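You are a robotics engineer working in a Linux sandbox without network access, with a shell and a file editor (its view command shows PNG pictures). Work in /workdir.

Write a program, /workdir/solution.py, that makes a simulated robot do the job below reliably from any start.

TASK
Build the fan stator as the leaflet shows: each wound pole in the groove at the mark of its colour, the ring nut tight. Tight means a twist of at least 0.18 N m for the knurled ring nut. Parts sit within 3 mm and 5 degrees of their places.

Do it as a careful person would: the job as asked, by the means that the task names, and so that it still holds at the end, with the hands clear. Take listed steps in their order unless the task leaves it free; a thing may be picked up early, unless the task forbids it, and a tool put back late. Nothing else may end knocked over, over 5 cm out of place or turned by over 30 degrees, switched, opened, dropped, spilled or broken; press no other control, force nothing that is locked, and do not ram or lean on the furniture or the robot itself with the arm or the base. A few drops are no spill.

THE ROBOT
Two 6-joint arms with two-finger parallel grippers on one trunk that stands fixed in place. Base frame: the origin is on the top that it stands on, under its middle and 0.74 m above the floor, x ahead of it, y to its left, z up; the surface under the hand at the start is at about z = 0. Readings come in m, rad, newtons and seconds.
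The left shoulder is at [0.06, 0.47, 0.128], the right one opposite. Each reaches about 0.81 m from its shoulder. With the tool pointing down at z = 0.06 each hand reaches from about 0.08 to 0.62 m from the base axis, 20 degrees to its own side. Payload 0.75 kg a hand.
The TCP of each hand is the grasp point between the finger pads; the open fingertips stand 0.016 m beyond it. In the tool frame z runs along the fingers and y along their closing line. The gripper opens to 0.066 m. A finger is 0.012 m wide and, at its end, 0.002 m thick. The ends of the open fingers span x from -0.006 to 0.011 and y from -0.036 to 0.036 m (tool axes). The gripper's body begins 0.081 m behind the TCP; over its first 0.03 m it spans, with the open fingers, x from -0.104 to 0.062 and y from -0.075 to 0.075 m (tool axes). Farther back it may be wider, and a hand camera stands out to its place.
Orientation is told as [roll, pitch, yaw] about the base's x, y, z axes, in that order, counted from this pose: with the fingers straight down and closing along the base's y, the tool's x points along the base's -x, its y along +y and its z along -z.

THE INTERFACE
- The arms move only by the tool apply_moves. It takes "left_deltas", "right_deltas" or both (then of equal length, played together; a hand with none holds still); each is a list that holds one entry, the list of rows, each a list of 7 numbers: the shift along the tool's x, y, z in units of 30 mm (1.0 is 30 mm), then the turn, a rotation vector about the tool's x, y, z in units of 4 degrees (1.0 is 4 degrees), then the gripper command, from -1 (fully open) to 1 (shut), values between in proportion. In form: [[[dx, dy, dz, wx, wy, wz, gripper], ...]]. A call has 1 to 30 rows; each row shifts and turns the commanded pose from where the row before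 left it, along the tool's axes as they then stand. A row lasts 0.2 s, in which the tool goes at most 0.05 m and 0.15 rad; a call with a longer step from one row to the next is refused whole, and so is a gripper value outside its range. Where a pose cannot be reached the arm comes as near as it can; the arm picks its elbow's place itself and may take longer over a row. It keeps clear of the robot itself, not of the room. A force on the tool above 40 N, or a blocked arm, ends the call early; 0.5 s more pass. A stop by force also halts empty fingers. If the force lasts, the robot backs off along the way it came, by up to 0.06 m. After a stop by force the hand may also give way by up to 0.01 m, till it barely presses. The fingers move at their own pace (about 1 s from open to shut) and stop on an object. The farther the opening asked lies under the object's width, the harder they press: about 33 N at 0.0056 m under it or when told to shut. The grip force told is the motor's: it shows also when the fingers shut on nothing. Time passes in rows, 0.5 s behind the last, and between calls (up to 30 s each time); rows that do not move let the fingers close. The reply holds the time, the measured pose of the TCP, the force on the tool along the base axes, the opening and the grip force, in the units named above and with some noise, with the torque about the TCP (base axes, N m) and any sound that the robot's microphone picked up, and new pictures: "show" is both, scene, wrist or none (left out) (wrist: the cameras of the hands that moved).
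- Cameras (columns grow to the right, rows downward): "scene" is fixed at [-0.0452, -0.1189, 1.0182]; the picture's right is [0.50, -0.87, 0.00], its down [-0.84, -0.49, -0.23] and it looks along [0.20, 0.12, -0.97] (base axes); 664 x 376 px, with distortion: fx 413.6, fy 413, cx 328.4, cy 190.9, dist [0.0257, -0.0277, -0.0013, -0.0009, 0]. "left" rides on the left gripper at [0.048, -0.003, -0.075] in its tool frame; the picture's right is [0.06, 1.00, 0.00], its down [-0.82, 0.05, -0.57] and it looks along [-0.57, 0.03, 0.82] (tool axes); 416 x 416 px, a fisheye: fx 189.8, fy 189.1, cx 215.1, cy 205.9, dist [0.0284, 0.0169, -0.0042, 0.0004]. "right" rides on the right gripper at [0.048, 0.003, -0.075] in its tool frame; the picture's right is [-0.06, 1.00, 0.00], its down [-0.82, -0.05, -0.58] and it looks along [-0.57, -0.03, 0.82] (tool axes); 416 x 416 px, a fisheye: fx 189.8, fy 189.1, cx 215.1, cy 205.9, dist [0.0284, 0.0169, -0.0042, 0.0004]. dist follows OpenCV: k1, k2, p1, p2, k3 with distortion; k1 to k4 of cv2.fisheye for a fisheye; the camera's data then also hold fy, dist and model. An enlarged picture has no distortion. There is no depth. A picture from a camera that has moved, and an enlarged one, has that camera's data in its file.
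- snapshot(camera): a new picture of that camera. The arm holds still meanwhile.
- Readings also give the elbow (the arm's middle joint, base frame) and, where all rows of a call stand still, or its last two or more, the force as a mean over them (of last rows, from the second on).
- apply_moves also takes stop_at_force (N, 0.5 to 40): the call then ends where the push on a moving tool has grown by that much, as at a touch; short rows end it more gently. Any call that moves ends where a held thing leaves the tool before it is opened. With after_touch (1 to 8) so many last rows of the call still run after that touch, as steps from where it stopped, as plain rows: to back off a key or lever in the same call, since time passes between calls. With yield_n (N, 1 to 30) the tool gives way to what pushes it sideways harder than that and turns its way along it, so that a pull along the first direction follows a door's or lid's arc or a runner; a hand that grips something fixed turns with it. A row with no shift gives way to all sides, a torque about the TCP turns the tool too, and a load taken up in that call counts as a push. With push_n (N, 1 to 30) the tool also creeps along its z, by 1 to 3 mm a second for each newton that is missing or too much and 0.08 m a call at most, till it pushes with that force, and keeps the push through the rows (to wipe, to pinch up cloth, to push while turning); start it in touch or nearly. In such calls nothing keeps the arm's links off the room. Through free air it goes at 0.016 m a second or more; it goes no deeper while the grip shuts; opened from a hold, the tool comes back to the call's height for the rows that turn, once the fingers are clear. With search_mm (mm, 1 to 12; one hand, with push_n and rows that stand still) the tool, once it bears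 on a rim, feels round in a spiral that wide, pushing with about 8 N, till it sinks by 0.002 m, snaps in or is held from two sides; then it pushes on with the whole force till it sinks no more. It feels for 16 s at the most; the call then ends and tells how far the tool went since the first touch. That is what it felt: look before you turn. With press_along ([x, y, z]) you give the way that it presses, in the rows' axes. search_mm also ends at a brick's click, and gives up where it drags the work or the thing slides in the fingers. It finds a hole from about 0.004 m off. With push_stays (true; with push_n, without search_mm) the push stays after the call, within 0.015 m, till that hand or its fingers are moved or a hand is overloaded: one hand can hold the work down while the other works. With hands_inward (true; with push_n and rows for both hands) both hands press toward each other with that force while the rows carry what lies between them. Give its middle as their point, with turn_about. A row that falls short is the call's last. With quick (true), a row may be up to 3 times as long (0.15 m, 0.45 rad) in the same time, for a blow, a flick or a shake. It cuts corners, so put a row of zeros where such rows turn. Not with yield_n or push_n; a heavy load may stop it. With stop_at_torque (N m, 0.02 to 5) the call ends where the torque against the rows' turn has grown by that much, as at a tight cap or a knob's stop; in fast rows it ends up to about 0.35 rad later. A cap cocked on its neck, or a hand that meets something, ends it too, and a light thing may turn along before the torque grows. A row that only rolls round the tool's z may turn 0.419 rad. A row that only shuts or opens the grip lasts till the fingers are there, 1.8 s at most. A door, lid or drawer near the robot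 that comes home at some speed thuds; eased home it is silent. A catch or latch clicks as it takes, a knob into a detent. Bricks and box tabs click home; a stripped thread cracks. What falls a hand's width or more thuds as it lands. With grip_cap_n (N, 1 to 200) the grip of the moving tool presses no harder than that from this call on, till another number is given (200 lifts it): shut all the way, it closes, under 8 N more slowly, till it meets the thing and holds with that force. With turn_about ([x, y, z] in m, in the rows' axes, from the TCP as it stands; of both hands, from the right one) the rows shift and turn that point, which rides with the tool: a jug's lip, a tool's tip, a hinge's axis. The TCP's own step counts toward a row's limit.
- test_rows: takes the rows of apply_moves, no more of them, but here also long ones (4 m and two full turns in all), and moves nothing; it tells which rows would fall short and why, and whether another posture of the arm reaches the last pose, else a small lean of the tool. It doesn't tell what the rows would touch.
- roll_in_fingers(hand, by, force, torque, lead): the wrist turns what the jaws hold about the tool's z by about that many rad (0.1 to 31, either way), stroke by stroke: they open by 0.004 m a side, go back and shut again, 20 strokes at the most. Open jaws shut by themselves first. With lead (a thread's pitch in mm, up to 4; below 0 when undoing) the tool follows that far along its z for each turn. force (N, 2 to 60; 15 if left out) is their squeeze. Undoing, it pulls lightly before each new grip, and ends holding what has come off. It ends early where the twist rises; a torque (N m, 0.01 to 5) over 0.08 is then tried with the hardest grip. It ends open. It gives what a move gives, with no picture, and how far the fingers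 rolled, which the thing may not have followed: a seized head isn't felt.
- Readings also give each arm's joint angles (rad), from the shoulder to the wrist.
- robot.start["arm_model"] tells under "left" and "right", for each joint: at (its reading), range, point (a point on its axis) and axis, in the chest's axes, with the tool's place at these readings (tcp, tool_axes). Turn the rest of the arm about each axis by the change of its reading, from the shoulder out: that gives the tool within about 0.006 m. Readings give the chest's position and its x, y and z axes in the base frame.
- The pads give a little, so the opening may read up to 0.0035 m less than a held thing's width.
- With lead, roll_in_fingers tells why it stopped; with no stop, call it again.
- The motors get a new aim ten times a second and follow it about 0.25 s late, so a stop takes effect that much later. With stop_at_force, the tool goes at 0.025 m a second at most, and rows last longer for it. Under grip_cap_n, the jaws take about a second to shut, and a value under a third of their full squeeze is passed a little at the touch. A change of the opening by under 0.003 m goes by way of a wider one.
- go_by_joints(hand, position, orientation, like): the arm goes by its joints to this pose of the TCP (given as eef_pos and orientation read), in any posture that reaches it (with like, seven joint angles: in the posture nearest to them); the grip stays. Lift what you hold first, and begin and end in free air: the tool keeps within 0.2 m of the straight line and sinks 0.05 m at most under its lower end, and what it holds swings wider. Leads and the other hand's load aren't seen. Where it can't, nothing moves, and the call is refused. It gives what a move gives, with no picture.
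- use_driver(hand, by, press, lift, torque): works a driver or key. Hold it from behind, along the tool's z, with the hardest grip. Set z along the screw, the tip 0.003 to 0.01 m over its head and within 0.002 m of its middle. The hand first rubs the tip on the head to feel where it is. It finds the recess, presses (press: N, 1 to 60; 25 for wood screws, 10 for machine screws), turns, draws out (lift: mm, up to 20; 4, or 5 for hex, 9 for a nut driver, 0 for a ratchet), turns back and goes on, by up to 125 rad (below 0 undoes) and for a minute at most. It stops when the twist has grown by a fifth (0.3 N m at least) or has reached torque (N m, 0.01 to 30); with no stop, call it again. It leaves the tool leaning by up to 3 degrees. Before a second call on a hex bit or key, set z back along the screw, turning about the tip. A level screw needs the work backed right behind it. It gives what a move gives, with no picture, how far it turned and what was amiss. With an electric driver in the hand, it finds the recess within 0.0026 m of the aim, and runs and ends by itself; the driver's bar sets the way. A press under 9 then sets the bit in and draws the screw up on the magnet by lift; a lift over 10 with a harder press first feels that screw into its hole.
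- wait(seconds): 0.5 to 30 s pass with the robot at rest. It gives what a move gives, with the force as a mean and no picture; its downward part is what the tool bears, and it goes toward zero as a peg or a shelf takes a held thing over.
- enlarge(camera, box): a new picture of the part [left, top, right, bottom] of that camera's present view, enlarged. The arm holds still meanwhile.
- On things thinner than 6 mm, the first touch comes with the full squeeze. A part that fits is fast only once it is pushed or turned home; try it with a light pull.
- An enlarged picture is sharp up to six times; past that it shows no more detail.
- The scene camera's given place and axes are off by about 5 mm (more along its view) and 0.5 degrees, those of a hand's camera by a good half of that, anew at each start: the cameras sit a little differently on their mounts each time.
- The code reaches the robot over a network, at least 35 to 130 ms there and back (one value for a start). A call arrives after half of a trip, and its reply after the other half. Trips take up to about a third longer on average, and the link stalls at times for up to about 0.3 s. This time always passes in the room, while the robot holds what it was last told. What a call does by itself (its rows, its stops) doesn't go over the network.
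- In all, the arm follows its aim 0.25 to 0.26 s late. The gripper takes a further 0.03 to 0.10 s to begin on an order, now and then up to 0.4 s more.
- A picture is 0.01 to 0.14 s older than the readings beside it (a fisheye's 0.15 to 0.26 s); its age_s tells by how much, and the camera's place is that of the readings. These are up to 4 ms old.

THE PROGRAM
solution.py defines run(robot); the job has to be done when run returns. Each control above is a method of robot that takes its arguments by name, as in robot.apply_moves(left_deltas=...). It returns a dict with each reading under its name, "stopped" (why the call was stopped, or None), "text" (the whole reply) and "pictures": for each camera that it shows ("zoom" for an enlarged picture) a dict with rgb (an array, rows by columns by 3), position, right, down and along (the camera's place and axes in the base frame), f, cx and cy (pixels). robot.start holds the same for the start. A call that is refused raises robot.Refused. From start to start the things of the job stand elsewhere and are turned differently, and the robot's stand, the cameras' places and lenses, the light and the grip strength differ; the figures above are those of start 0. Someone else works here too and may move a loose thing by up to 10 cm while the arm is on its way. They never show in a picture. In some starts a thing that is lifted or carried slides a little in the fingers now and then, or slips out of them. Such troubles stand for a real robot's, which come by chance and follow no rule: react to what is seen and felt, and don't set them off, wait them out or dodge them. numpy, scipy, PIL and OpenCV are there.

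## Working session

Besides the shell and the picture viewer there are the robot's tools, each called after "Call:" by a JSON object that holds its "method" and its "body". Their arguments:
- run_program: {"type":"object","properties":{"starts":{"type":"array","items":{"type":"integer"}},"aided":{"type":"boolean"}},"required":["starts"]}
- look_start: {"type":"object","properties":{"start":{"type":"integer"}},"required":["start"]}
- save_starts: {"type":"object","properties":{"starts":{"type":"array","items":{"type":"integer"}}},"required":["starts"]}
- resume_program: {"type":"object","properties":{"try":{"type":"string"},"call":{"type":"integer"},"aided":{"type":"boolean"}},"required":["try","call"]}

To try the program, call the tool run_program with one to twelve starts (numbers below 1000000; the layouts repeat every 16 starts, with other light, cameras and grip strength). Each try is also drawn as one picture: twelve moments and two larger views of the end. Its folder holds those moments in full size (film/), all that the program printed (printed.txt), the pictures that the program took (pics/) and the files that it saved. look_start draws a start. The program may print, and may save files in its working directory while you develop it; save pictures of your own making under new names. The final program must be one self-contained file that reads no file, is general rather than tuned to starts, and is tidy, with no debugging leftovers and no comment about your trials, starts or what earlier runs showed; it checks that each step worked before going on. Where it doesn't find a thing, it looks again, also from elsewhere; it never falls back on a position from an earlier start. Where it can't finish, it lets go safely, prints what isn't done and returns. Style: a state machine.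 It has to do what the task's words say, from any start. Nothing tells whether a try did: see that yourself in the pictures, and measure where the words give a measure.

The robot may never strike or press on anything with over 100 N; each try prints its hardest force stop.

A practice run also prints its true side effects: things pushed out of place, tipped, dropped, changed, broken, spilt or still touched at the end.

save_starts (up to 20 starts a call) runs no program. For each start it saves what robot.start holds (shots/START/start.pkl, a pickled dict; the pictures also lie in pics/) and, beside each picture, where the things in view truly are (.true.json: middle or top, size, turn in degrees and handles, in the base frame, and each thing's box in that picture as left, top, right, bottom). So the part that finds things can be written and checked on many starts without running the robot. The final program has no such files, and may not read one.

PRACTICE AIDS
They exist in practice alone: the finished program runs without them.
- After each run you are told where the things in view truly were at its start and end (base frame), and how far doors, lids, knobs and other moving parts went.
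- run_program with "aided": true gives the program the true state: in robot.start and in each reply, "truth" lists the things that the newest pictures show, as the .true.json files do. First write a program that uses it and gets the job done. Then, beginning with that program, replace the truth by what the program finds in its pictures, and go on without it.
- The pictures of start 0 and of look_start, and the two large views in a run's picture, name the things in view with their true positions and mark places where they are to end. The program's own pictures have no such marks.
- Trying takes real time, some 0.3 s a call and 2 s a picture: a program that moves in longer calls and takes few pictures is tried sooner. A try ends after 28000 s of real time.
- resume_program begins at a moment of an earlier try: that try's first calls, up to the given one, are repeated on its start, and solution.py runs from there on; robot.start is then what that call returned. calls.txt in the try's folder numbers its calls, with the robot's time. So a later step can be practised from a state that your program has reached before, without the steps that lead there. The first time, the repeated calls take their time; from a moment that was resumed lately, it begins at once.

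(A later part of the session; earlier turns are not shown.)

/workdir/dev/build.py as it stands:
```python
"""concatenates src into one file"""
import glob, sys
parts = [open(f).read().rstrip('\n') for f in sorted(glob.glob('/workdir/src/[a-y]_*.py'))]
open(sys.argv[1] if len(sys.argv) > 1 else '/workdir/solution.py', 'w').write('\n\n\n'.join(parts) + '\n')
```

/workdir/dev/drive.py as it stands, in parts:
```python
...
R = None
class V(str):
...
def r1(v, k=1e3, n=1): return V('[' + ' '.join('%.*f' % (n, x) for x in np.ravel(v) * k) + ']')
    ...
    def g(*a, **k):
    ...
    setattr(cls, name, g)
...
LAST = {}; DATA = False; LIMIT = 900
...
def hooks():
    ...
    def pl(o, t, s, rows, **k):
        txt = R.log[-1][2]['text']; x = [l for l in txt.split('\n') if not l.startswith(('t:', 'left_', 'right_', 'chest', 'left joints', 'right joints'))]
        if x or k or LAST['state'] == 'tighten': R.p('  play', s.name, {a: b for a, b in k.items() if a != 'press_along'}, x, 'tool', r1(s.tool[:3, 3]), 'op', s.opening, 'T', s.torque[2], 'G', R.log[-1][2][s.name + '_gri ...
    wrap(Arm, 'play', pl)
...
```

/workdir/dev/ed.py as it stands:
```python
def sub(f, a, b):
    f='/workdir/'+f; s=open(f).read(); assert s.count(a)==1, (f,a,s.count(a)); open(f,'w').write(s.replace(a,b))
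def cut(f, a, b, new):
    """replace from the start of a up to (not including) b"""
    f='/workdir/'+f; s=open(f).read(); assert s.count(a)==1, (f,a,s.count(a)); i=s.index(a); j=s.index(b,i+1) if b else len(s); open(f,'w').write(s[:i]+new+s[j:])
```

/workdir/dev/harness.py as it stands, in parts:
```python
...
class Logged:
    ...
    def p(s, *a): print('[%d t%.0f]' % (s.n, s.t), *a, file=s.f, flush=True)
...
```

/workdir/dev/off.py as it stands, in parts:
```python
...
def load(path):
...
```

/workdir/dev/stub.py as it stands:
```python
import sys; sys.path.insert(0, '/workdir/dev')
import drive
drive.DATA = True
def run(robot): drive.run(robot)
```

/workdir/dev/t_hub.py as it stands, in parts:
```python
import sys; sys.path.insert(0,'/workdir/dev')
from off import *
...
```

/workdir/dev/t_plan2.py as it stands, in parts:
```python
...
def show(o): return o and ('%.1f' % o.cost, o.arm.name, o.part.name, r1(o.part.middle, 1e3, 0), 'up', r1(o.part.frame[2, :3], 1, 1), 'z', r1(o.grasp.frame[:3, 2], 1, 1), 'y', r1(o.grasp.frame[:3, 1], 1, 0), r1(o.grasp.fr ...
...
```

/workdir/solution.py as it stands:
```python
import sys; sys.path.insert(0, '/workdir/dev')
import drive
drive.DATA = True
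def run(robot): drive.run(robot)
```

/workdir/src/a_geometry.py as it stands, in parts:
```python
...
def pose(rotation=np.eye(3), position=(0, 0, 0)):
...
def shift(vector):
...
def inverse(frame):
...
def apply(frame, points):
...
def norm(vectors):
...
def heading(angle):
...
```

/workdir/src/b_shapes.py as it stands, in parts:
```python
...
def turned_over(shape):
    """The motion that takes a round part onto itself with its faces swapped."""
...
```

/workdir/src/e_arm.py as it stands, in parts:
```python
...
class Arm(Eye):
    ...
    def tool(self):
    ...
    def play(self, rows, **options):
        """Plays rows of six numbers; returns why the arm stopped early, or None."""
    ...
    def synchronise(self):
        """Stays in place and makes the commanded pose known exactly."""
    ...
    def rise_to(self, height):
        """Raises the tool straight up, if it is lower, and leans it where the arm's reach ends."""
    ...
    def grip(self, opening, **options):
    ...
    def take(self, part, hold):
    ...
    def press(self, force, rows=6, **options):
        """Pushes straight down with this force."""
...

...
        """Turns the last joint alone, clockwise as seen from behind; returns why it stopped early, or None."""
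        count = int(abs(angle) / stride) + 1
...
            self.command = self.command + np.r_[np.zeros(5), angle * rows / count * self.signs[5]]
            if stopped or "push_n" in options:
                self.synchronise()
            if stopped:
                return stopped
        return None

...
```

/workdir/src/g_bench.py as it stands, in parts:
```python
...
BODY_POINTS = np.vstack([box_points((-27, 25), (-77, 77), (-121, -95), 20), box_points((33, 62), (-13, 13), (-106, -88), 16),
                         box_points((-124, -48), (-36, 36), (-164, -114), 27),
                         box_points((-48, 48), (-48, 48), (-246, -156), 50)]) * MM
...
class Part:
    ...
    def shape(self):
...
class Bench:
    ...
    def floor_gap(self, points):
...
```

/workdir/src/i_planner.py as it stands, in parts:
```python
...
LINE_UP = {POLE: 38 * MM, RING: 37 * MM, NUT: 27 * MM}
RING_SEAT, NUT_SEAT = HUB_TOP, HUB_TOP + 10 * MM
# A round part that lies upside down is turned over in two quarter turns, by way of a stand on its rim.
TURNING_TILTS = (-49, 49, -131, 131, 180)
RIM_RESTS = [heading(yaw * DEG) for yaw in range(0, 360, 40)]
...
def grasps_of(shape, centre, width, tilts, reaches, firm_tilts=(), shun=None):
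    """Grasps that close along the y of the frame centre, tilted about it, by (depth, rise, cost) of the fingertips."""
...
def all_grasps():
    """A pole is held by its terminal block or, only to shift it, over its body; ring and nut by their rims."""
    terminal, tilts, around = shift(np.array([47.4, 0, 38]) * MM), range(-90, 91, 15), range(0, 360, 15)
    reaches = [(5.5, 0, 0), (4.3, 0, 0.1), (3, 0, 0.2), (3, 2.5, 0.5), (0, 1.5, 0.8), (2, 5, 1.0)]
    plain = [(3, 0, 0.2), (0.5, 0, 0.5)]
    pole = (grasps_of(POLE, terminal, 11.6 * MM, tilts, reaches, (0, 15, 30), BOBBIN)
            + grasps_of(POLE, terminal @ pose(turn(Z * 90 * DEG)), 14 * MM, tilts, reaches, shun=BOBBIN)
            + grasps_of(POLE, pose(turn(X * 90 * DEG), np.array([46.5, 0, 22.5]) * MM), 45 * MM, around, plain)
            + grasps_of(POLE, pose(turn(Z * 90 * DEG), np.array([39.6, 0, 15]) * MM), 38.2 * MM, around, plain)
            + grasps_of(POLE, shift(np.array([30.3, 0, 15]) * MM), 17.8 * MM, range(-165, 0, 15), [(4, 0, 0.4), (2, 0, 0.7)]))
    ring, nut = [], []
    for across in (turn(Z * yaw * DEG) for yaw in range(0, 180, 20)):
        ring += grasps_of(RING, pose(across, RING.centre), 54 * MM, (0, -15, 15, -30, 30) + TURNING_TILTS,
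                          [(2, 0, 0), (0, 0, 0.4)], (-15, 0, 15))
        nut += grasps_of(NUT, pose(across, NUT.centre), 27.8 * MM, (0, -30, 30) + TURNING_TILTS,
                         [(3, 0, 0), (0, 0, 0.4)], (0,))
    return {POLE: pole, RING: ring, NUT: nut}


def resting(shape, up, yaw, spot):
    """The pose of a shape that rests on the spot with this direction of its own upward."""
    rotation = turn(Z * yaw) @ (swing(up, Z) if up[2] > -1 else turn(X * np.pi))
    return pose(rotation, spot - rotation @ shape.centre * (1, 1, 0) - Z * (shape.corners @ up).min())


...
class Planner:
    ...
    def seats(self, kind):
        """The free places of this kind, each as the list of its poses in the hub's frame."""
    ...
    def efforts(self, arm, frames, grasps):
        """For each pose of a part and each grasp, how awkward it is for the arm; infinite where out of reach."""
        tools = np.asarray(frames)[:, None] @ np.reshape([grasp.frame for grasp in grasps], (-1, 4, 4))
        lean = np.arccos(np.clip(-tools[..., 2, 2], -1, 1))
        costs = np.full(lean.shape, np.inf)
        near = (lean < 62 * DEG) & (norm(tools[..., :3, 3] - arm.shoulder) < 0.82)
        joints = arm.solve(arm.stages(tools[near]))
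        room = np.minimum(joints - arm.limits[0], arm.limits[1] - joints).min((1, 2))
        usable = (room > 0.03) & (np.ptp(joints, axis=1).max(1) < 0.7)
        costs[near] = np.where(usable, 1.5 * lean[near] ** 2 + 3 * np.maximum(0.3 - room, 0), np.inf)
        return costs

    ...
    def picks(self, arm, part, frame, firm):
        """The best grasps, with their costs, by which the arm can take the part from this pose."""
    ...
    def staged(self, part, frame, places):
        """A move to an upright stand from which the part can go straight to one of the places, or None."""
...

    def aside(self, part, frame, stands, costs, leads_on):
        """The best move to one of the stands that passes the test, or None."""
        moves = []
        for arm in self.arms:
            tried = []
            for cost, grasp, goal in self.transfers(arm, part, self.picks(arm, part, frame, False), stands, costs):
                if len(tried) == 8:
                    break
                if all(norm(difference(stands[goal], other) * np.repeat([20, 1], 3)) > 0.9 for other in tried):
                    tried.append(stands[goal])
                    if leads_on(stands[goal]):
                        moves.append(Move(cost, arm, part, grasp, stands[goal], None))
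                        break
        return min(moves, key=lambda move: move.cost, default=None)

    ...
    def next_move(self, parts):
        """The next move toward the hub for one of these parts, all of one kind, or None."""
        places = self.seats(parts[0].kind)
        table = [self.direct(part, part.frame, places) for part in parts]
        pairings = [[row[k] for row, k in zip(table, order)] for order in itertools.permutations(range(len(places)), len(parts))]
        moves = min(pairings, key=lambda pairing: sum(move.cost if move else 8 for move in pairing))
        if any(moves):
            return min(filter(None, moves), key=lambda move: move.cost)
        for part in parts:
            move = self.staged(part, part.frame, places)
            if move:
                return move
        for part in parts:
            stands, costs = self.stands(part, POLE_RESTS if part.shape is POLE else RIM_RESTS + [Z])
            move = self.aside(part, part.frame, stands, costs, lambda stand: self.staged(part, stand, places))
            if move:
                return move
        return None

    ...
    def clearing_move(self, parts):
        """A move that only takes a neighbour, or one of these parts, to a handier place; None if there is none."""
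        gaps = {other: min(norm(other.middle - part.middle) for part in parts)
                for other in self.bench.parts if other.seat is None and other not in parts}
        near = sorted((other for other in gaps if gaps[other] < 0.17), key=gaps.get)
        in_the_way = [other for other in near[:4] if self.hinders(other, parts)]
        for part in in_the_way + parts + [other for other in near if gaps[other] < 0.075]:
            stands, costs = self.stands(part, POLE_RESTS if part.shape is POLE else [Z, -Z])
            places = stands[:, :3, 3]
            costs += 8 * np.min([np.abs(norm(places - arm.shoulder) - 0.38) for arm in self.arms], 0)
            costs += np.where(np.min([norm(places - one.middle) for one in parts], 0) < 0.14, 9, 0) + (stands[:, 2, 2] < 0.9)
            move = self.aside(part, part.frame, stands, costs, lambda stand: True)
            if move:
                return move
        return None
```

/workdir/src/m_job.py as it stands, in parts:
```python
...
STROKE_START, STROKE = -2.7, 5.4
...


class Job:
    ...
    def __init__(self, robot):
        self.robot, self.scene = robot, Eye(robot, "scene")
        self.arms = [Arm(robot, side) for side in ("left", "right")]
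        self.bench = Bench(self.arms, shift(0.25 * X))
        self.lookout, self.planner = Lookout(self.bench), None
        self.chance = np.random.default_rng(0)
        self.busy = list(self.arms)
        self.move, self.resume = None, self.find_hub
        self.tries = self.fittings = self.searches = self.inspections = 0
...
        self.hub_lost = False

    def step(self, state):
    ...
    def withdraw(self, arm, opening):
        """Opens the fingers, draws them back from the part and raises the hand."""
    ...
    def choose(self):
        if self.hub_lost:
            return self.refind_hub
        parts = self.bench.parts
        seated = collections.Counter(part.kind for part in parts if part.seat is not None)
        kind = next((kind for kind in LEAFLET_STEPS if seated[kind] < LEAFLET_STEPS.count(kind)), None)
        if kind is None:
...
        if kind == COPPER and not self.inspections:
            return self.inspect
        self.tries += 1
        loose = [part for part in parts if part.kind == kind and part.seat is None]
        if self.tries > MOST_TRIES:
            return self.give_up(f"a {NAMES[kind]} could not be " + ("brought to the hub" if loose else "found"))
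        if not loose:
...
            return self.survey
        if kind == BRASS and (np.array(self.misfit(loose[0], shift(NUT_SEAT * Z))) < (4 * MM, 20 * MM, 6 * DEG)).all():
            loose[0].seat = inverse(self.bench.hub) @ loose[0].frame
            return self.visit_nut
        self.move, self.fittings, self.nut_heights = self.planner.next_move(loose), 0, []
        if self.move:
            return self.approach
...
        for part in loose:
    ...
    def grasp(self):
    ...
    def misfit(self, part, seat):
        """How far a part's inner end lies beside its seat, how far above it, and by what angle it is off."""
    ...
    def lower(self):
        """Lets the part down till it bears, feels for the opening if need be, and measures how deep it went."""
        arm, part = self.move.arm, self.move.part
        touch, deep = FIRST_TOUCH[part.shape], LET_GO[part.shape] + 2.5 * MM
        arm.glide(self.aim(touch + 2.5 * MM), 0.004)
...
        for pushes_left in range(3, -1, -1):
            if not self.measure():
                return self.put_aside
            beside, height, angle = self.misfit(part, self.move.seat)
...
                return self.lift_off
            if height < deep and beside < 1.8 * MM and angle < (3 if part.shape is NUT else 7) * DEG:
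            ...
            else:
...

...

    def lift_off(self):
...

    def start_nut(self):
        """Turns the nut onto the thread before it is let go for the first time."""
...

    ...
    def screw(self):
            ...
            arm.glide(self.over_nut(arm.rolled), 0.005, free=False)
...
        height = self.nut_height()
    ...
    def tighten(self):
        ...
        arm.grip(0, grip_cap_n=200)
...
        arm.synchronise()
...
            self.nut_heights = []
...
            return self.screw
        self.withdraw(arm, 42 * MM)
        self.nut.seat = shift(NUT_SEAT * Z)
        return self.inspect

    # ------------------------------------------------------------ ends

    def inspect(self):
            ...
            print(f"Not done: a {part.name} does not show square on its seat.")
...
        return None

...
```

```bash
cd /workdir && cat src/g_bench.py; cat dev/harness.py | head -70
```

```text
# ---------------------------------------------------------------- what is on the bench, and what a hand may not touch

BOARD_TOP = 8 * MM
BOARD, PLATE = slab(-100, 100, 85, -20, 8), slab(-70, 70, 70, -20, 12)
# The leaflet's frame lies in the middle of its foot; it leans back along x.
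LEAFLET = Shape([([(x, y, z) for x, z in ((-2, 0), (195, 0), (108, 268), (125, 268)) for y in (-212, 212)], NOTHING)], 1e4)
MAST = Shape([(prism(circle(52, 12), -20, 62), NOTHING), (prism(circle(38, 12), 0, 104), NOTHING),
              (np.vstack([prism(circle(23, 12), 89, 90), prism(circle(23, 12), 499, 500) - 145 * X]), NOTHING)], 1e4)
PEDESTAL = Shape([(prism(circle(112, 8), -20, 22), NOTHING), (prism(circle(62, 12), 0, 150), NOTHING)], 1e4)
# The robot's own guard keeps the commanded hand out of this shape round the arm's foot.
GUARD = Shape([(prism([turn(Z * k * 90 * DEG)[:2, :2] @ (107, y) for k in range(4) for y in (-50, 50)], -20, 87), NOTHING),
               (prism(circle(75, 12), 0, 135), NOTHING)], 1e4)
# The wall with its window sill, the machine on the right and the tins at the back, from the middle of the bench.
ROOM = Shape([(block(-900, 900, 100, 0, 1500) + 750 * Y, NOTHING), (block(-900, 150, 100, 433, 467) + 680 * Y, NOTHING),
              (block(-900, 50, 100, 0, 1500) - 830 * Y, NOTHING), (block(320, 900, 900, 0, 130), NOTHING)], 1e4)


def box_points(xs, ys, zs, spacing):
    """Points on the faces of a box, all in mm."""
    axes = [np.linspace(a, b, int((b - a) / spacing) + 2) for a, b in (xs, ys, zs)]
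    points = np.array(list(itertools.product(*axes)))
    return points[((points == points.min(0)) | (points == points.max(0))).any(1)]


def finger_points():
    """Points round one finger, from its tip upward, in mm."""
    sections = np.array([(0, 5, 0, 1.5), (46, 23, 2, 20), (64, 31, 2, 22), (97, 23, 2, 23)], float)
    points = []
    for up in (0, 3, 7, 12, 18, 25, 33, 43, 54, 66, 80):
        half, inner, outer = (np.interp(up, sections[:, 0], column) for column in sections.T[1:])
        points += [(x, y, -up) for x in np.linspace(-half, half, 3 + int(half / 6)) for y in (inner, outer)]
    return np.array(points)


FINGER_POINTS = finger_points() * MM
BODY_POINTS = np.vstack([box_points((-27, 25), (-77, 77), (-121, -95), 20), box_points((33, 62), (-13, 13), (-106, -88), 16),
                         box_points((-124, -48), (-36, 36), (-164, -114), 27),
                         box_points((-48, 48), (-48, 48), (-246, -156), 50)]) * MM
ELBOW_POINTS = np.vstack([box_points((-15, 75), (-53, 53), (200, 308), 60),
                          [(x, y, 317) for x in range(-15, 76, 18) for y in (-47, 47)]]) * MM


def hand_points(opening):
    """Points on a hand, in the tool's frame, and the room that each is to keep."""
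    finger = FINGER_POINTS + Y * opening / 2
    points = np.vstack([finger, finger * (1, -1, 1), BODY_POINTS])
    return points, np.minimum(1.5 * MM - 0.06 * points[:, 2], 8 * MM)


def rod_gap(points, start, end, radius):
    along = end - start
    share = np.clip(((points - start) * along).sum(-1) / (along * along).sum(-1), 0, 1)
    return norm(points - start - share[..., None] * along) - radius


class Part:
    """A pole, the ring or the nut: its pose on the bench, in the hand (hold) and on the hub (seat)."""

    def __init__(self, kind, frame, seen_from):
        self.kind, self.name, self.frame, self.seen_from = kind, NAMES[kind], frame, seen_from
        self.hold = self.seat = None

    @property
    def shape(self):
        return SHAPES[self.kind]

    @property
    def middle(self):
        return apply(self.frame, self.shape.centre)


class Bench:
    """The robot's map of the bench."""
    CELL = 4 * MM
    GRID = raster(330, CELL) + (0.25, 0, 4 * MM)

    def __init__(self, arms, hub):
        self.arms, self.hub, self.parts, self.boards = arms, hub, [], []
        self.plate = np.eye(4)
        self.centre_on_hub()
        self.green, self.pale, self.olive = np.zeros((3,) + self.GRID.shape[:2], np.float32)

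    def centre_on_hub(self):
        """Takes the hub's place as the middle of the bench, with the leaflet close behind it till that is seen."""
        self.middle = self.hub[:3, 3].copy()
        self.leaflet = shift(self.middle + 0.115 * X)

    def move_hub(self, hub):
        self.hub = hub
        for part in self.parts:
            if part.seat is not None:
                part.frame = hub @ part.seat

    def filled(self):
        """The numbers of the grooves that hold a pole."""
        seats = [part.seat for part in self.parts if part.shape is POLE and part.seat is not None]
        return tuple(sorted(round(np.arctan2(seat[1, 0], seat[0, 0]) / PITCH) % GROOVES for seat in seats))

    def paint(self, view):
        """Notes from a wide picture where the bench is green, where a board or paper lies, and where the hub's plate."""
        sight = self.GRID - view.frame[:3, 3]
        pixels = view.project(self.GRID)
        weight = np.float32((norm(sight) < 0.55) * view.inside(pixels, 12) * (unit(sight)[..., 2] / norm(sight)) ** 2)
        (warm, yellow), light = cv2.split(sample(view.chroma, pixels)), sample(view.rgb[..., 1], pixels)
        green = (warm < -0.04) & (np.abs(yellow - 0.045) < 0.05) & (light > 35)
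        grey = ~green & (np.abs(warm) < 0.04) & (light > 0.6 * np.median(np.r_[light[green & (weight > 0)], 100]))
        self.green += weight * green
        self.pale += weight * (grey & (np.abs(yellow) < 0.04))
        self.olive += weight * (~green & (np.abs(warm) < 0.04) & (np.abs(yellow - 0.07) < 0.04))

    def rectangle(self, inside, outside, size, yaws, allowed):
        """The pose, and its score, at which a rectangle's rim best parts two kinds of cells."""
        local = raster(2 * int(norm(size) / 2 / self.CELL) + 11, self.CELL)
        found = []
        for yaw in yaws:
            beyond = (np.abs(local @ turn(Z * yaw))[..., :2] - np.array(size) / 2).max(-1)
            score = 0
            for cells, side in ((inside, -1), (outside, 1)):
                rim = np.clip(side * beyond / self.CELL + 0.5, 0, 1) * (np.abs(beyond) < 18 * MM)
                score = score + cv2.filter2D(cells, -1, np.float32(rim / rim.sum() / 2), borderType=cv2.BORDER_CONSTANT)
            score = np.where(allowed, score, -1)
            found.append((score.max(), yaw, *self.GRID.reshape(-1, 3)[score.argmax(), :2]))
        score, yaw, x, y = max(found)
        return pose(turn(Z * yaw), (x, y, 0)), score

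    def shares(self):
        """For each cell, from -1 to 1, how green it is and how pale."""
        seen = np.maximum(self.green + self.pale + self.olive, 1e-3)
        return (2 * self.green / seen - 1) * (seen > 1e-3), (self.pale - self.green) / seen

    def outline_leaflet(self):
        green, offset = self.shares()[0], self.GRID - self.middle
        ahead = (offset[..., 0] > 0.15) & (norm(offset) < 0.4)
        strip, score = self.rectangle(-green, green, (0.19, 0.42), np.arange(-24, 25, 1.5) * DEG, ahead)
        if score > 0.3:
            self.leaflet = strip @ shift(-0.095 * X)

    def outline_flats(self):
        (green, pale), offset = self.shares(), self.GRID - self.hub[:3, 3]
        plate = self.rectangle(-green, green, (0.14, 0.14), np.arange(0, 90, 3) * DEG, norm(offset) < 7 * MM)[0]
        self.plate = pose(self.hub[:3, :3].T @ plate[:3, :3])
        behind = apply(inverse(self.leaflet), self.GRID)
        pale[(behind[..., 0] > 0) & (np.abs(behind[..., 1]) < 0.21 + behind[..., 0])] = 0
        self.boards = []
        for _ in range(2):
            board, fit = self.rectangle(pale, -pale, (0.2, 0.17), np.arange(0, 180, 2) * DEG, norm(offset) < 0.45)
            if fit > 0.45:
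                self.boards.append(board)
                pale[norm(self.GRID - board[:3, 3]) < 0.13] = 0

    def flats(self):
        return [(PLATE, self.hub @ self.plate)] + [(BOARD, board) for board in self.boards]

    def obstacles(self, but=None):
        """Shapes with their poses, other than the flat things that parts lie on."""
        return ([(HUB, self.hub), (LEAFLET, self.leaflet), (ROOM, shift(self.middle)), (MAST, np.eye(4))]
                + [(PEDESTAL, shift(arm.shoulder * (1, 1, 0))) for arm in self.arms]
                + [(part.shape, part.frame) for part in self.parts if part is not but])

    def floor_gap(self, points):
        return np.min([points[..., 2]] + [shape.gap(apply(inverse(frame), points)) for shape, frame in self.flats()], 0)

    def gap(self, points, but=None):
        return np.min([shape.gap(apply(inverse(frame), points)) for shape, frame in self.obstacles(but)], 0)

    def clearance(self, arm, joints, opening, but=None, load=None, floor=0.0, alone=False):
        """For each posture, the room to spare round the arm and the load's points.

        The floor counts as raised by floor; alone leaves the other arm out, as if it were parked.
        The elbow strays far less from its path than the hand, so its room counts fourfold.
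        """
        upper, fore, tcp = arm.links(joints)
        tool = tcp @ shift(arm.tips)
        local, room = hand_points(opening)
        count = len(local)
        if load is not None:
            local, room = np.vstack([local, load]), np.r_[room, np.full(len(load), 3 * MM)]
        hand = local @ tool[:, :3, :3].swapaxes(1, 2) + tool[:, None, :3, 3]
        elbow = arm.shoulder + (upper @ UPPER_ARM)[:, None]
        outer = hand[:, (local[:, 2] < -0.07) & (local[:, 2] > -0.17)]
        own = np.minimum(rod_gap(outer, elbow, elbow + 0.22 * fore[:, None, :, 2], 0.022),
                         rod_gap(outer, arm.shoulder, elbow, 0.045))
        told = arm.forward(joints - arm.offsets)
        guarded = local[:count] @ told[:, :3, :3].swapaxes(1, 2) + (told[:, None, :3, 3] - arm.shoulder * (1, 1, 0))
        own = np.minimum(own.min(1), GUARD.gap(guarded).min(1) - 2 * MM)
        bracket = arm.shoulder + ELBOW_POINTS @ upper.swapaxes(1, 2)
        forearm = elbow + np.linspace(0.06, 0.26, 5)[:, None] * fore[:, None, :, 2]
        points = np.concatenate([hand, bracket, forearm], 1)
        room = np.r_[room, np.full(len(ELBOW_POINTS), 6 * MM), np.full(5, 0.022)]
        gaps = [self.gap(points, but), self.floor_gap(points - floor * Z)]
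        for other in self.arms:
            if other is not arm and not alone:
                axes, _, end = other.links(other.joints)
                chain = other.shoulder, other.shoulder + axes @ UPPER_ARM, *apply(end, [-HAND * Z, -0.05 * Z])
                gaps += [rod_gap(points, a, b, radius) for a, b, radius in zip(chain, chain[1:], (0.07, 0.06, 0.13))]
        worth = np.r_[np.ones(len(local)), np.full(len(ELBOW_POINTS), 4), np.ones(5)]
        return np.minimum(((np.min(gaps, 0) - room) * worth).min(1), own)

    def route(self, arm, goal, margin=0.012):
        """Postures that take the arm and its load clear of everything to the goal, or None."""
        part = arm.load
        load = part and apply(part.hold, part.shape.corners[::4])
        opening = max(arm.opening, arm.opening_asked)

        def spare(joints):
            return self.clearance(arm, joints, opening, part, load, floor=0.045)

        def passable(a, b):
            joints = np.linspace(a, b, int(np.abs(b - a) @ (14, 14, 12, 7, 7, 4)) + 3)
            need = np.minimum(margin, np.minimum(*(end - 2 * MM + 5 * margin * np.abs(joints - q).max(1) for q, end in ends)))
            return all((spare(joints[k::3]) > need[k::3]).all() for k in (1, 2, 0))

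        start = arm.joints
        ends = list(zip((start, goal), spare(np.array([start, goal]))))
        if passable(start, goal):
            return [goal]
        chance = np.random.default_rng(0)
        upward = np.array([0, -0.6, -0.4, 0, 0.5, 0])
        reached = [[start], [goal]]
        for size in np.linspace(0.1, 0.9, 60):
            via = start + (goal - start) * chance.uniform(-0.1, 1.1, 6) + size * (upward + chance.normal(0, 0.5, 6))
            if not arm.allows(via) or spare(via[None])[0] < margin:
                continue
            for side in (0, 1):
                if passable(reached[side][0], via):
                    for far in reached[1 - side][:5]:
                        if passable(via, far):
                            way = [far, via, goal] if side else [via, far, goal]
                            return [q for q in way[:2] if q is not start and q is not goal] + [goal]
                    reached[side].append(via)
        return self.route(arm, goal, 0.003) if margin > 0.003 else None
"""dev only: logs calls, pickles checkpoints"""
import pickle, time, cv2, numpy as np
class Logged:
    def __init__(s, robot, base=0):
        s.r = robot; s.start = robot.start; s.Refused = robot.Refused; s.log = []; s.f = open('log.txt', 'w'); s.base = base; s.t = robot.start.get('t', 0); s.truth = {}; s.t0 = time.time(); s.note(robot.start)
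    def note(s, r):
        if r.get('truth'): s.last_truth = r['truth']
        for t in r.get('truth') or []: s.truth[(t['name'], tuple(t['centre']))] = t
    def p(s, *a): print('[%d t%.0f]' % (s.n, s.t), *a, file=s.f, flush=True)
    @property
    def n(s): return s.base + len(s.log)
    def __getattr__(s, name):
        if name.startswith('_') or name in ('r', 'last_truth'): raise AttributeError(name)
        def call(**k):
            t = time.time(); r = getattr(s.r, name)(**k); s.t = r.get('t', s.t); s.note(r)
            s.log.append((name, k, r, time.time() - t)); return r
        return call
    def save(s): pickle.dump((s.start, s.log), open('log.pkl', 'wb'))
def save_view(view, name): cv2.imwrite(name + '.png', (255 * (view.rgb.clip(0, 255) / 255) ** 0.8).astype(np.uint8)[:, :, ::-1])
```

```bash
cd /workdir && cat > /tmp/e1.py <<'EOF'
import sys; sys.path.insert(0,'/workdir/dev')
from ed import *
J='src/m_job.py'
sub(J,'''# Twists in N m: 0.18 counts as tight. The nut gets an ample one, or a safe one again and again where the pads slip first.
AMPLE_TWIST, SAFE_TWIST, WRIST_FRICTION = 0.28, 0.22, 0.06
MOST_TRIES = 16
''','''# Twists in N m. The nut gets an ample one, or else all that the pads can give before they slip.
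TIGHT_TWIST, AMPLE_TWIST, WRIST_FRICTION = 0.18, 0.29, 0.05
# A nut that sinks below this height over its seat without being turned is upside down: the thread takes it one way only.
LOWEST_BEARING = 8 * MM
MOST_TRIES = 32
''')
sub(J,'''        self.nut_heights = []
        self.tight = self.hub_lost = False
''','''        self.nut_heights, self.nut_twists = [], []
        self.hub_lost = False
''')
sub(J,"return self.inspect if self.tight else self.visit_nut","return self.inspect if self.nut_done else self.visit_nut")
sub(J,'''            self.tries += 3
            return self.survey''','''            self.tries += 6
            return self.survey''')
sub(J,'''        self.tries += 3
        for part in loose:''','''        self.tries += 6
        for part in loose:''')
sub(J,"if part.shape is NUT and height < 6 * MM:","if part.shape is NUT and height < LOWEST_BEARING:")
sub(J,"arm.press(3.5, rows=14 if part.shape is POLE else 6)","arm.press(3.5, rows=6 if part.shape is RING else 14)")
cut(J,'''    def lift_off(self):''','''    def start_nut(self):''','''    @property
    def nut_done(self):
        """Whether the nut is tight, or has had several goes at that."""
        return max(self.nut_twists, default=0) > TIGHT_TWIST + 0.02 or len(self.nut_twists) > 3

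    def lift_off(self):
        """Takes back, with a light pull, a nut that the thread has not caught."""
        arm, nut = self.move.arm, self.nut
        print("The thread has not caught the ring nut.")
        side = turned_over(NUT) if self.misfit(nut, self.move.seat)[1] < LOWEST_BEARING else np.eye(4)
        arm.grip(0, grip_cap_n=6)
        arm.take(nut, inverse(arm.tool) @ nut.frame @ side)
        arm.rise_to(arm.tool[2, 3] + 15 * MM)
        arm.grip(0, grip_cap_n=200)
        return self.put_aside

''')
cut(J,'''        twists = [0.0]
''','''    # ------------------------------------------------------------ ends''','''        felt = [0.0, 0.0, 0.0]
        while len(felt) < 36 and felt[-1] < AMPLE_TWIST and arm.rolled < STROKE_START + STROKE + 0.2 and arm.opening > 25 * MM:
            arm.roll(0.02 if felt[-1] > 0.1 else 0.05, 0.05)
            felt.append(arm.torque[2] - WRIST_FRICTION)
        arm.synchronise()
        twist = felt[-1] if felt[-1] >= AMPLE_TWIST else sorted(felt)[-3]
        if twist > 0.12:
            self.nut_twists.append(twist)
            self.nut_heights = []
        if not self.nut_done:
            return self.screw
        self.withdraw(arm, 42 * MM)
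        self.nut.seat = shift(NUT_SEAT * Z)
        return self.inspect

''')
sub(J,"        if not self.tight:\n","        if not self.nut_done:\n")
sub(J,'''        if not faults:
            print("The stator is built and the ring nut is tight.")
''','''        if max(self.nut_twists) < TIGHT_TWIST:
            print(f"Not done: the fingers slip on the ring nut at {max(self.nut_twists):.2f} N m.")
        elif not faults:
            print(f"The stator is built, and the ring nut is tight with {max(self.nut_twists):.2f} N m.")
''')
A='src/e_arm.py'
cut(A,'''        count = int(abs(angle) / stride) + 1
''','''            self.command = self.command + np.r_[np.zeros(5), angle * rows''','''        count = int(abs(angle) / stride) + 1
        for first in range(0, count, 30 - rest):
            rows = min(30 - rest, count - first)
            stopped = self.play([np.r_[np.zeros(5), angle / count / (4 * DEG)]] * rows + [np.zeros(6)] * rest, **options)
''')
sub(A,"def roll(self, angle, stride, **options):","def roll(self, angle, stride, rest=0, **options):")
sub(J,"arm.roll(STROKE_START - arm.rolled, 0.41)","arm.roll(STROKE_START - arm.rolled, 0.41, rest=2)")
D='dev/drive.py'
sub(D,"FRESH = dict(inspections=0, nut_heights=[])","FRESH = dict(inspections=0, nut_heights=[], nut_twists=[])")
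sub(D,"'op', s.opening, 'T', s.torque[2])","'op', s.opening, 'T', s.torque[2], 'G', R.log[-1][2][s.name + '_grip_force'])")
sub(D,"if x or k: R.p(","if x or k or LAST['state'] == 'tighten': R.p(")
EOF
python /tmp/e1.py && grep -n "self.tight\b" src/m_job.py; cd dev && cat > t_flip.py <<'EOF'
from off import *
from drive import r1
from t_plan2 import show
job=load('/workdir/runs/%s.pkl'%sys.argv[1]); P=job.planner; P.failed=[]; nut=job.nut; places=P.seats(BRASS)
print(r1(nut.middle), r1(nut.frame[2,:3],1,2))
for arm in P.arms:
    pk=P.picks(arm,nut,nut.frame,False); print(arm.name,len(pk),sorted({round(np.arccos(-(nut.frame@g.frame)[2,2])/DEG) for c,g in pk}))
stands,costs=P.stands(nut,RIM_RESTS+[Z]); print(len(stands))
def leads(stand):
    t=time.process_time(); m=P.staged(nut,stand,places); print('  stand',r1(apply(stand,NUT.centre),1e3,0),'axis',r1(stand[:3,2],1,1),bool(m),'%.1f'%(time.process_time()-t)); return m
print(show(P.aside(nut,nut.frame,stands,costs,leads)))
EOF
python t_flip.py 037_start19/ck0596
```

```text
[149.8 12.8 7.9] [-0.00 0.00 -1.00]
left 19 [0, 49]
right 17 [0]
12120
  stand [150 13 13] axis [-0.3 -0.9 0.0] False 2.4
  stand [150 63 13] axis [-0.8 -0.6 0.0] False 2.7
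  stand [125 63 13] axis [0.6 -0.8 0.0] False 5.3
  stand [100 38 13] axis [-0.8 -0.6 0.0] False 2.6
  stand [125 38 13] axis [-0.5 -0.9 0.0] False 2.3
  stand [150 113 13] axis [-0.8 -0.6 0.0] False 8.6
  stand [150 113 13] axis [0.9 -0.3 0.0] False 8.5
  stand [125 -37 13] axis [-0.3 -0.9 0.0] False 2.4
None
```

```bash
cd /workdir && cat > /tmp/e2.py <<'EOF'
import sys; sys.path.insert(0,'/workdir/dev')
from ed import *
P='src/i_planner.py'
sub(P,'''        near = (lean < 62 * DEG) & (norm(tools[..., :3, 3] - arm.shoulder) < 0.82)
''','''        near = (lean < 62 * DEG) & (norm(tools[..., :3, 3] - arm.shoulder) < 0.82)
        near[near] = over_floor(tools[near])
''')
sub(P,'''def resting(shape, up, yaw, spot):''','''def over_floor(tools):
    """Whether the hand's body stays off the bench at these frames of the tool."""
    return (tools[..., 2, :3] @ BODY_CORNERS.T).min(-1) + tools[..., 2, 3] > 8 * MM


def resting(shape, up, yaw, spot):''')
sub('src/g_bench.py','''ELBOW_POINTS = np.vstack(''','''BODY_CORNERS = BODY_POINTS[ConvexHull(BODY_POINTS).vertices]
ELBOW_POINTS = np.vstack(''')
EOF
python /tmp/e2.py; cd dev; python t_flip.py 037_start19/ck0596; grep -n "POLE_RESTS" ../src/*.py | head -3; ls ../runs | tail -30; free -m
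```

```text
[149.8 12.8 7.9] [-0.00 0.00 -1.00]
left 19 [0, 49]
right 17 [0]
12120
  stand [150 13 13] axis [-0.3 -0.9 0.0] False 2.4
  stand [150 63 13] axis [-0.8 -0.6 0.0] False 2.5
  stand [125 63 13] axis [0.6 -0.8 0.0] False 2.3
  stand [100 38 13] axis [-0.8 -0.6 0.0] False 2.2
  stand [125 38 13] axis [-0.5 -0.9 0.0] False 2.2
  stand [150 113 13] axis [0.9 -0.3 0.0] False 2.1
  stand [150 113 13] axis [-1.0 -0.2 0.0] False 2.0
  stand [150 113 13] axis [-0.3 -0.9 0.0] False 8.5
None
../src/d_finders.py:4:POLE_RESTS = unit(np.array([(0, 0, 1), (0.31, 0.95, 0), (0.31, -0.95, 0), (-1, 0, 0)]))
../src/d_finders.py:39:        choices = [(np.where(up @ rest > np.cos(16 * DEG), best, -1e9).argmax(), rest) for rest in POLE_RESTS]
../src/d_finders.py:89:            resting = (POLE_RESTS @ placed[2, :3]).max() > np.cos(6 * DEG)
029_start9
030_start4
031_start0
032_start0
032_start3
032_start4
032_start6
032_start7
032_start9
033_start14
034_start6
035_start17
035_start18
035_start23
035_start24
035_start26
035_start27
035_start28
035_start31
036_start24
037_start16
037_start19
037_start20
037_start21
037_start22
037_start25
037_start29
037_start30
038_start20
039_start20
               total        used        free      shared  buff/cache   available
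Mem:            3984         358        3484          13         399        3626
Swap:              0           0           0
```

```bash
cd /workdir && cat > /tmp/e3.py <<'EOF'
import sys; sys.path.insert(0,'/workdir/dev')
from ed import *
P='src/i_planner.py'
sub(P,'''        for part in parts:
            stands, costs = self.stands(part, POLE_RESTS if part.shape is POLE else RIM_RESTS + [Z])
            move = self.aside(part, part.frame, stands, costs, lambda stand: self.staged(part, stand, places))
            if move:
                return move
        return None
''','''        return next(filter(None, (self.twice_staged(part, places) for part in parts)), None)
''')
sub(P,'''        for part in parts:
            move = self.staged(part, part.frame, places)
            if move:
                return move
        return next(filter(None, (self.twice_staged(part, places) for part in parts)), None)
''','''        staged = (plan(part, part.frame, places) for plan in (self.staged, self.twice_staged) for part in parts)
        return next(filter(None, staged), None)
''')
sub(P,'''    def aside(self, part, frame''','''    def twice_staged(self, part, frame, places):
        """A move to a stand, on any side of the part, from which it can be stood upright, or None."""
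        stands, costs = self.stands(part, POLE_RESTS if part.shape is POLE else RIM_RESTS + [Z])
        onward = {tuple(grasp.frame[:3, :3].round(2).ravel()): grasp for grasp in self.grasps[part.shape]
                  if grasp.frame[2, 2] < -np.cos(MOST_LEAN) and over_floor(grasp.frame)}
        costs += np.concatenate([np.min([self.efforts(arm, some, list(onward.values())).min(1) for arm in self.arms], 0)
                                 for some in np.array_split(stands, 8)])
        return self.aside(part, frame, stands, costs, lambda stand: self.staged(part, stand, places))

    def aside(self, part, frame''')
sub(P,"near = (lean < 62 * DEG)","near = (lean < MOST_LEAN)")
sub(P,"RING_SEAT, NUT_SEAT = HUB_TOP, HUB_TOP + 10 * MM\n","RING_SEAT, NUT_SEAT = HUB_TOP, HUB_TOP + 10 * MM\nMOST_LEAN = 62 * DEG\n")
EOF
python /tmp/e3.py; cd dev; cat > t_mc.py <<'EOF'
"""planner Monte-Carlo: a part of one kind lying anyhow at random places; follows the plan to the seat"""
from off import *
from drive import r1
from t_plan2 import show
ck, kind, n = sys.argv[1], eval(sys.argv[2]), int(sys.argv[3]); rng=np.random.default_rng(int(sys.argv[4]) if len(sys.argv)>4 else 0)
job=load('/workdir/runs/%s.pkl'%ck); P=job.planner; B=job.bench
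part=next(p for p in B.parts if p.kind==kind and p.seat is None); res=collections.Counter()
for i in range(n):
    P.failed=[]; saved=[(p,p.frame.copy()) for p in B.parts]
    while True:
        spot=B.middle*(1,1,0)+np.r_[rng.uniform(-.2,.1),rng.uniform(-.3,.3),0]
        ups=POLE_RESTS[1:] if part.shape is POLE else [-Z,-Z,heading(rng.uniform(0,7))]
        up=ups[rng.integers(len(ups))]; spot[2]=.02-B.floor_gap(spot[None]+.02*Z)[0]
        part.frame=resting(part.shape,up,rng.uniform(0,7),spot); c=apply(part.frame,part.shape.corners)
        if B.gap(c,part).min()>.003 and B.floor_gap(c).min()>-.0005: break
    steps=[]; t=time.process_time(); start=r1(part.middle,1e3,0),r1(part.frame[2,:3],1,1)
    for k in range(6):
        m=P.next_move([part]); tag='m'
        if not m: m=P.clearing_move([part]); tag='c' if m and m.part is part else 'o'
        if not m: steps.append('NONE'); break
        if m.stand is None: steps.append('seat'); break
        m.part.frame=m.stand; steps.append(tag+m.arm.name[0]+'%.0f'%m.stand[2,2])
    print(i,*start,steps,'%.0f s'%(time.process_time()-t),flush=True); res[steps[-1],len(steps)]+=1
    for p,f in saved: p.frame=f
print(res)
EOF
(python t_mc.py 037_start19/ck0596 BRASS 14 > /tmp/mc1.txt &) ; ls ../runs/037_start21/ck* | head -30 | tr '\n' ' '; grep -n "PLAN.*conn" ../runs/037_start21/log.txt | head -2 | cut -c1-80
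```

```text
../runs/037_start21/ck0071.pkl ../runs/037_start21/ck0107.pkl ../runs/037_start21/ck0133.pkl ../runs/037_start21/ck0141.pkl ../runs/037_start21/ck0212.pkl ../runs/037_start21/ck0242.pkl ../runs/037_start21/ck0257.pkl ../runs/037_start21/ck0267.pkl ../runs/037_start21/ck0293.pkl ../runs/037_start21/ck0323.pkl ../runs/037_start21/ck0355.pkl ../runs/037_start21/ck0387.pkl ../runs/037_start21/ck0407.pkl ../runs/037_start21/ck0427.pkl ../runs/037_start21/ck0459.pkl ../runs/037_start21/ck0470.pkl ../runs/037_start21/ck0498.pkl ../runs/037_start21/ck0516.pkl ../runs/037_start21/ck0536.pkl ../runs/037_start21/ck0564.pkl ../runs/037_start21/ck0575.pkl ../runs/037_start21/ck0585.pkl ../runs/037_start21/ck0596.pkl ../runs/037_start21/ck0606.pkl ../runs/037_start21/ck0616.pkl ../runs/037_start21/ck0627.pkl ../runs/037_start21/ck0670.pkl ../runs/037_start21/ck0712.pkl ../runs/037_start21/ck0753.pkl ../runs/037_start21/ck0792.pkl 651:[470 t697]   PLAN ('1.4', 'left', 'connection ring', [254 -30 11], 'up', [0.
```

```bash
cd /workdir/dev; timeout 560 python t_mc.py 037_start21/ck0470 COPPER 14; cat /tmp/mc1.txt
```

```text
0 [259 -47 13] [0.0 0.0 -1.0] ['cl-1', 'cl-1', 'cl-1', 'cl-1', 'cl-1', 'cl-1'] 63 s
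1 [349 280 13] [0.0 0.0 -1.0] ['cl-1', 'cl-1', 'cl-1', 'cl-1', 'cl-1', 'cl-1'] 49 s
2 [287 -104 35] [1.0 -0.2 -0.0] ['NONE'] 242 s
3 [158 45 5] [0.0 0.0 -1.0] ['cr-1', 'cr-1', 'cr-1', 'cr-1', 'cr-1', 'cr-1'] 64 s
4 [363 202 27] [-0.2 -1.0 0.0] ['NONE'] 9 s
0 [266 -150 15] [0.0 0.0 -1.0] ['mr-0', 'mr1', 'seat'] 67 s
1 [348 52 19] [0.0 0.0 -1.0] ['ml-0', 'ml1', 'seat'] 14 s
2 [355 178 15] [0.0 0.0 -1.0] ['mr-0', 'ml1', 'seat'] 36 s
3 [293 -207 22] [1.0 -0.2 -0.0] ['NONE'] 25 s
4 [164 -58 7] [0.0 0.0 -1.0] ['cr-1', 'cr-1', 'cr-1', 'ml-0', 'mr1', 'seat'] 179 s
5 [369 99 21] [-0.2 -1.0 0.0] ['NONE'] 6 s
6 [115 121 13] [-0.9 -0.5 0.0] ['mr0', 'ml1', 'seat'] 27 s
7 [220 222 15] [0.0 0.0 -1.0] ['ml0', 'mr1', 'seat'] 47 s
8 [171 45 7] [0.0 0.0 -1.0] ['cl-1', 'ml0', 'mr1', 'seat'] 92 s
```

```bash
cd /workdir; pkill -f t_mc.py; for d in runs/03[2579]_start*; do echo -n "$(basename $d): "; grep -h "has slipped out" $d/log.txt | sed 's/.*The \(.*\) has slipped.*/\1/' | tr '\n' ',' ; echo; done; cat > /tmp/e4.py <<'EOF'
import sys; sys.path.insert(0,'/workdir/dev')
from ed import *
P='src/i_planner.py'
cut(P,'''        ring += grasps_of(RING''','''    return {POLE: pole''','''        for grasps, shape, width, depth, firm in ((ring, RING, 54 * MM, 2, (0, -15, 15)), (nut, NUT, 27.8 * MM, 3, (0,))):
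            centre, rise = pose(across, shape.centre), 8.7 - shape.centre[2] / MM
            grasps += grasps_of(shape, centre, width, firm + (-30, 30, -90, 90, 180), [(depth, 0, 0), (0, 0, 0.4)], firm)
            for side, tilt in ((1, TURNING_TILT), (-1, 180 - TURNING_TILT)):
                grasps += grasps_of(shape, centre, width, (-tilt, tilt), [(3, side * rise, 0.2)])
''')
sub(P,"TURNING_TILTS = (-49, 49, -131, 131, 180)","TURNING_TILT = 48")
sub(P,"self.stands(part, POLE_RESTS if part.shape is POLE else [Z, -Z])","self.stands(part, rests(part.shape))")
sub(P,"self.stands(part, POLE_RESTS if part.shape is POLE else RIM_RESTS + [Z])","self.stands(part, rests(part.shape))")
sub(P,'''def resting(shape, up, yaw, spot):''','''def rests(shape):
    """Those of a shape's own directions that can point upward when it rests on the bench."""
    return POLE_RESTS if shape is POLE else [Z, -Z] + RIM_RESTS


def resting(shape, up, yaw, spot):''')
EOF
python /tmp/e4.py; cd dev; (timeout 520 python t_mc.py 037_start19/ck0596 BRASS 14 > /tmp/mc1.txt &) ; timeout 520 python t_mc.py 037_start21/ck0470 COPPER 14;  cat /tmp/mc1.txt
```

```text
032_start0: 
032_start3: blue pole,connection ring,
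032_start4: 
032_start6: 
032_start7: 
032_start9: red pole,yellow pole,
035_start17: 
035_start18: yellow pole,
035_start23: 
035_start24: ring nut,ring nut,ring nut,
035_start26: 
035_start27: 
035_start28: 
035_start31: 
037_start16: 
037_start19: ring nut,ring nut,ring nut,
037_start20: ring nut,ring nut,ring nut,ring nut,ring nut,
037_start21: yellow pole,blue pole,ring nut,ring nut,ring nut,ring nut,
037_start22: ring nut,ring nut,ring nut,ring nut,ring nut,ring nut,
037_start25: 
037_start29: red pole,
037_start30: 
039_start20: 
0 [259 -47 13] [0.0 0.0 -1.0] ['ml-0', 'mr1', 'seat'] 25 s
1 [349 280 13] [0.0 0.0 -1.0] ['ml-0', 'ml1', 'seat'] 25 s
2 [287 -104 35] [1.0 -0.2 -0.0] ['mr0', 'mr1', 'seat'] 24 s
3 [158 45 5] [0.0 0.0 -1.0] ['ml-0', 'mr1', 'seat'] 24 s
4 [363 202 27] [-0.2 -1.0 0.0] ['ml0', 'ml1', 'seat'] 16 s
5 [109 224 27] [-0.9 -0.5 0.0] ['ml1', 'seat'] 5 s
6 [214 325 13] [0.0 0.0 -1.0] ['ml0', 'ml1', 'seat'] 16 s
7 [165 148 5] [0.0 0.0 -1.0] ['ml0', 'ml1', 'seat'] 26 s
8 [335 -73 13] [0.0 0.0 -1.0] ['mr-0', 'mr1', 'seat'] 52 s
9 [305 -65 13] [0.0 0.0 -1.0] ['mr-0', 'mr1', 'seat'] 19 s
10 [169 -119 35] [-1.0 -0.0 0.0] ['mr1', 'seat'] 5 s
11 [84 34 27] [0.2 1.0 0.0] ['mr-0', 'mr1', 'seat'] 35 s
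12 [243 -30 35] [-0.0 -1.0 0.0] ['mr0', 'mr1', 'seat'] 29 s
13 [178 -146 13] [0.0 0.0 -1.0] ['mr-0', 'mr1', 'seat'] 25 s
Counter({('seat', 3): 12, ('seat', 2): 2})
0 [266 -150 15] [0.0 0.0 -1.0] ['mr-0', 'mr1', 'seat'] 12 s
1 [348 52 19] [0.0 0.0 -1.0] ['ml-0', 'ml1', 'seat'] 11 s
2 [355 178 15] [0.0 0.0 -1.0] ['ml-0', 'ml1', 'seat'] 20 s
3 [293 -207 22] [1.0 -0.2 -0.0] ['mr0', 'mr1', 'seat'] 13 s
4 [164 -58 7] [0.0 0.0 -1.0] ['mr-0', 'mr1', 'seat'] 19 s
5 [369 99 21] [-0.2 -1.0 0.0] ['ml0', 'ml1', 'seat'] 15 s
6 [115 121 13] [-0.9 -0.5 0.0] ['ml0', 'ml1', 'seat'] 18 s
7 [220 222 15] [0.0 0.0 -1.0] ['ml-0', 'ml1', 'seat'] 12 s
8 [171 45 7] [0.0 0.0 -1.0] ['ml-0', 'ml1', 'seat'] 14 s
9 [342 -176 15] [0.0 0.0 -1.0] ['mr-0', 'mr1', 'seat'] 20 s
10 [311 -168 15] [0.0 0.0 -1.0] ['mr-0', 'mr1', 'seat'] 23 s
11 [175 -222 18] [-1.0 -0.0 0.0] ['mr-0', 'mr1', 'seat'] 15 s
12 [90 -69 13] [0.2 1.0 0.0] ['ml-0', 'mr1', 'seat'] 33 s
13 [249 -133 22] [-0.0 -1.0 0.0] ['mr0', 'mr1', 'seat'] 11 s
Counter({('seat', 3): 14})
```

```bash
cd /workdir
python dev/build.py /tmp/sol_check.py && python -m pyflakes /tmp/sol_check.py 2>&1 | head; cp dev/stub.py solution.py
```

```text
python3.13: No module named pyflakes
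```

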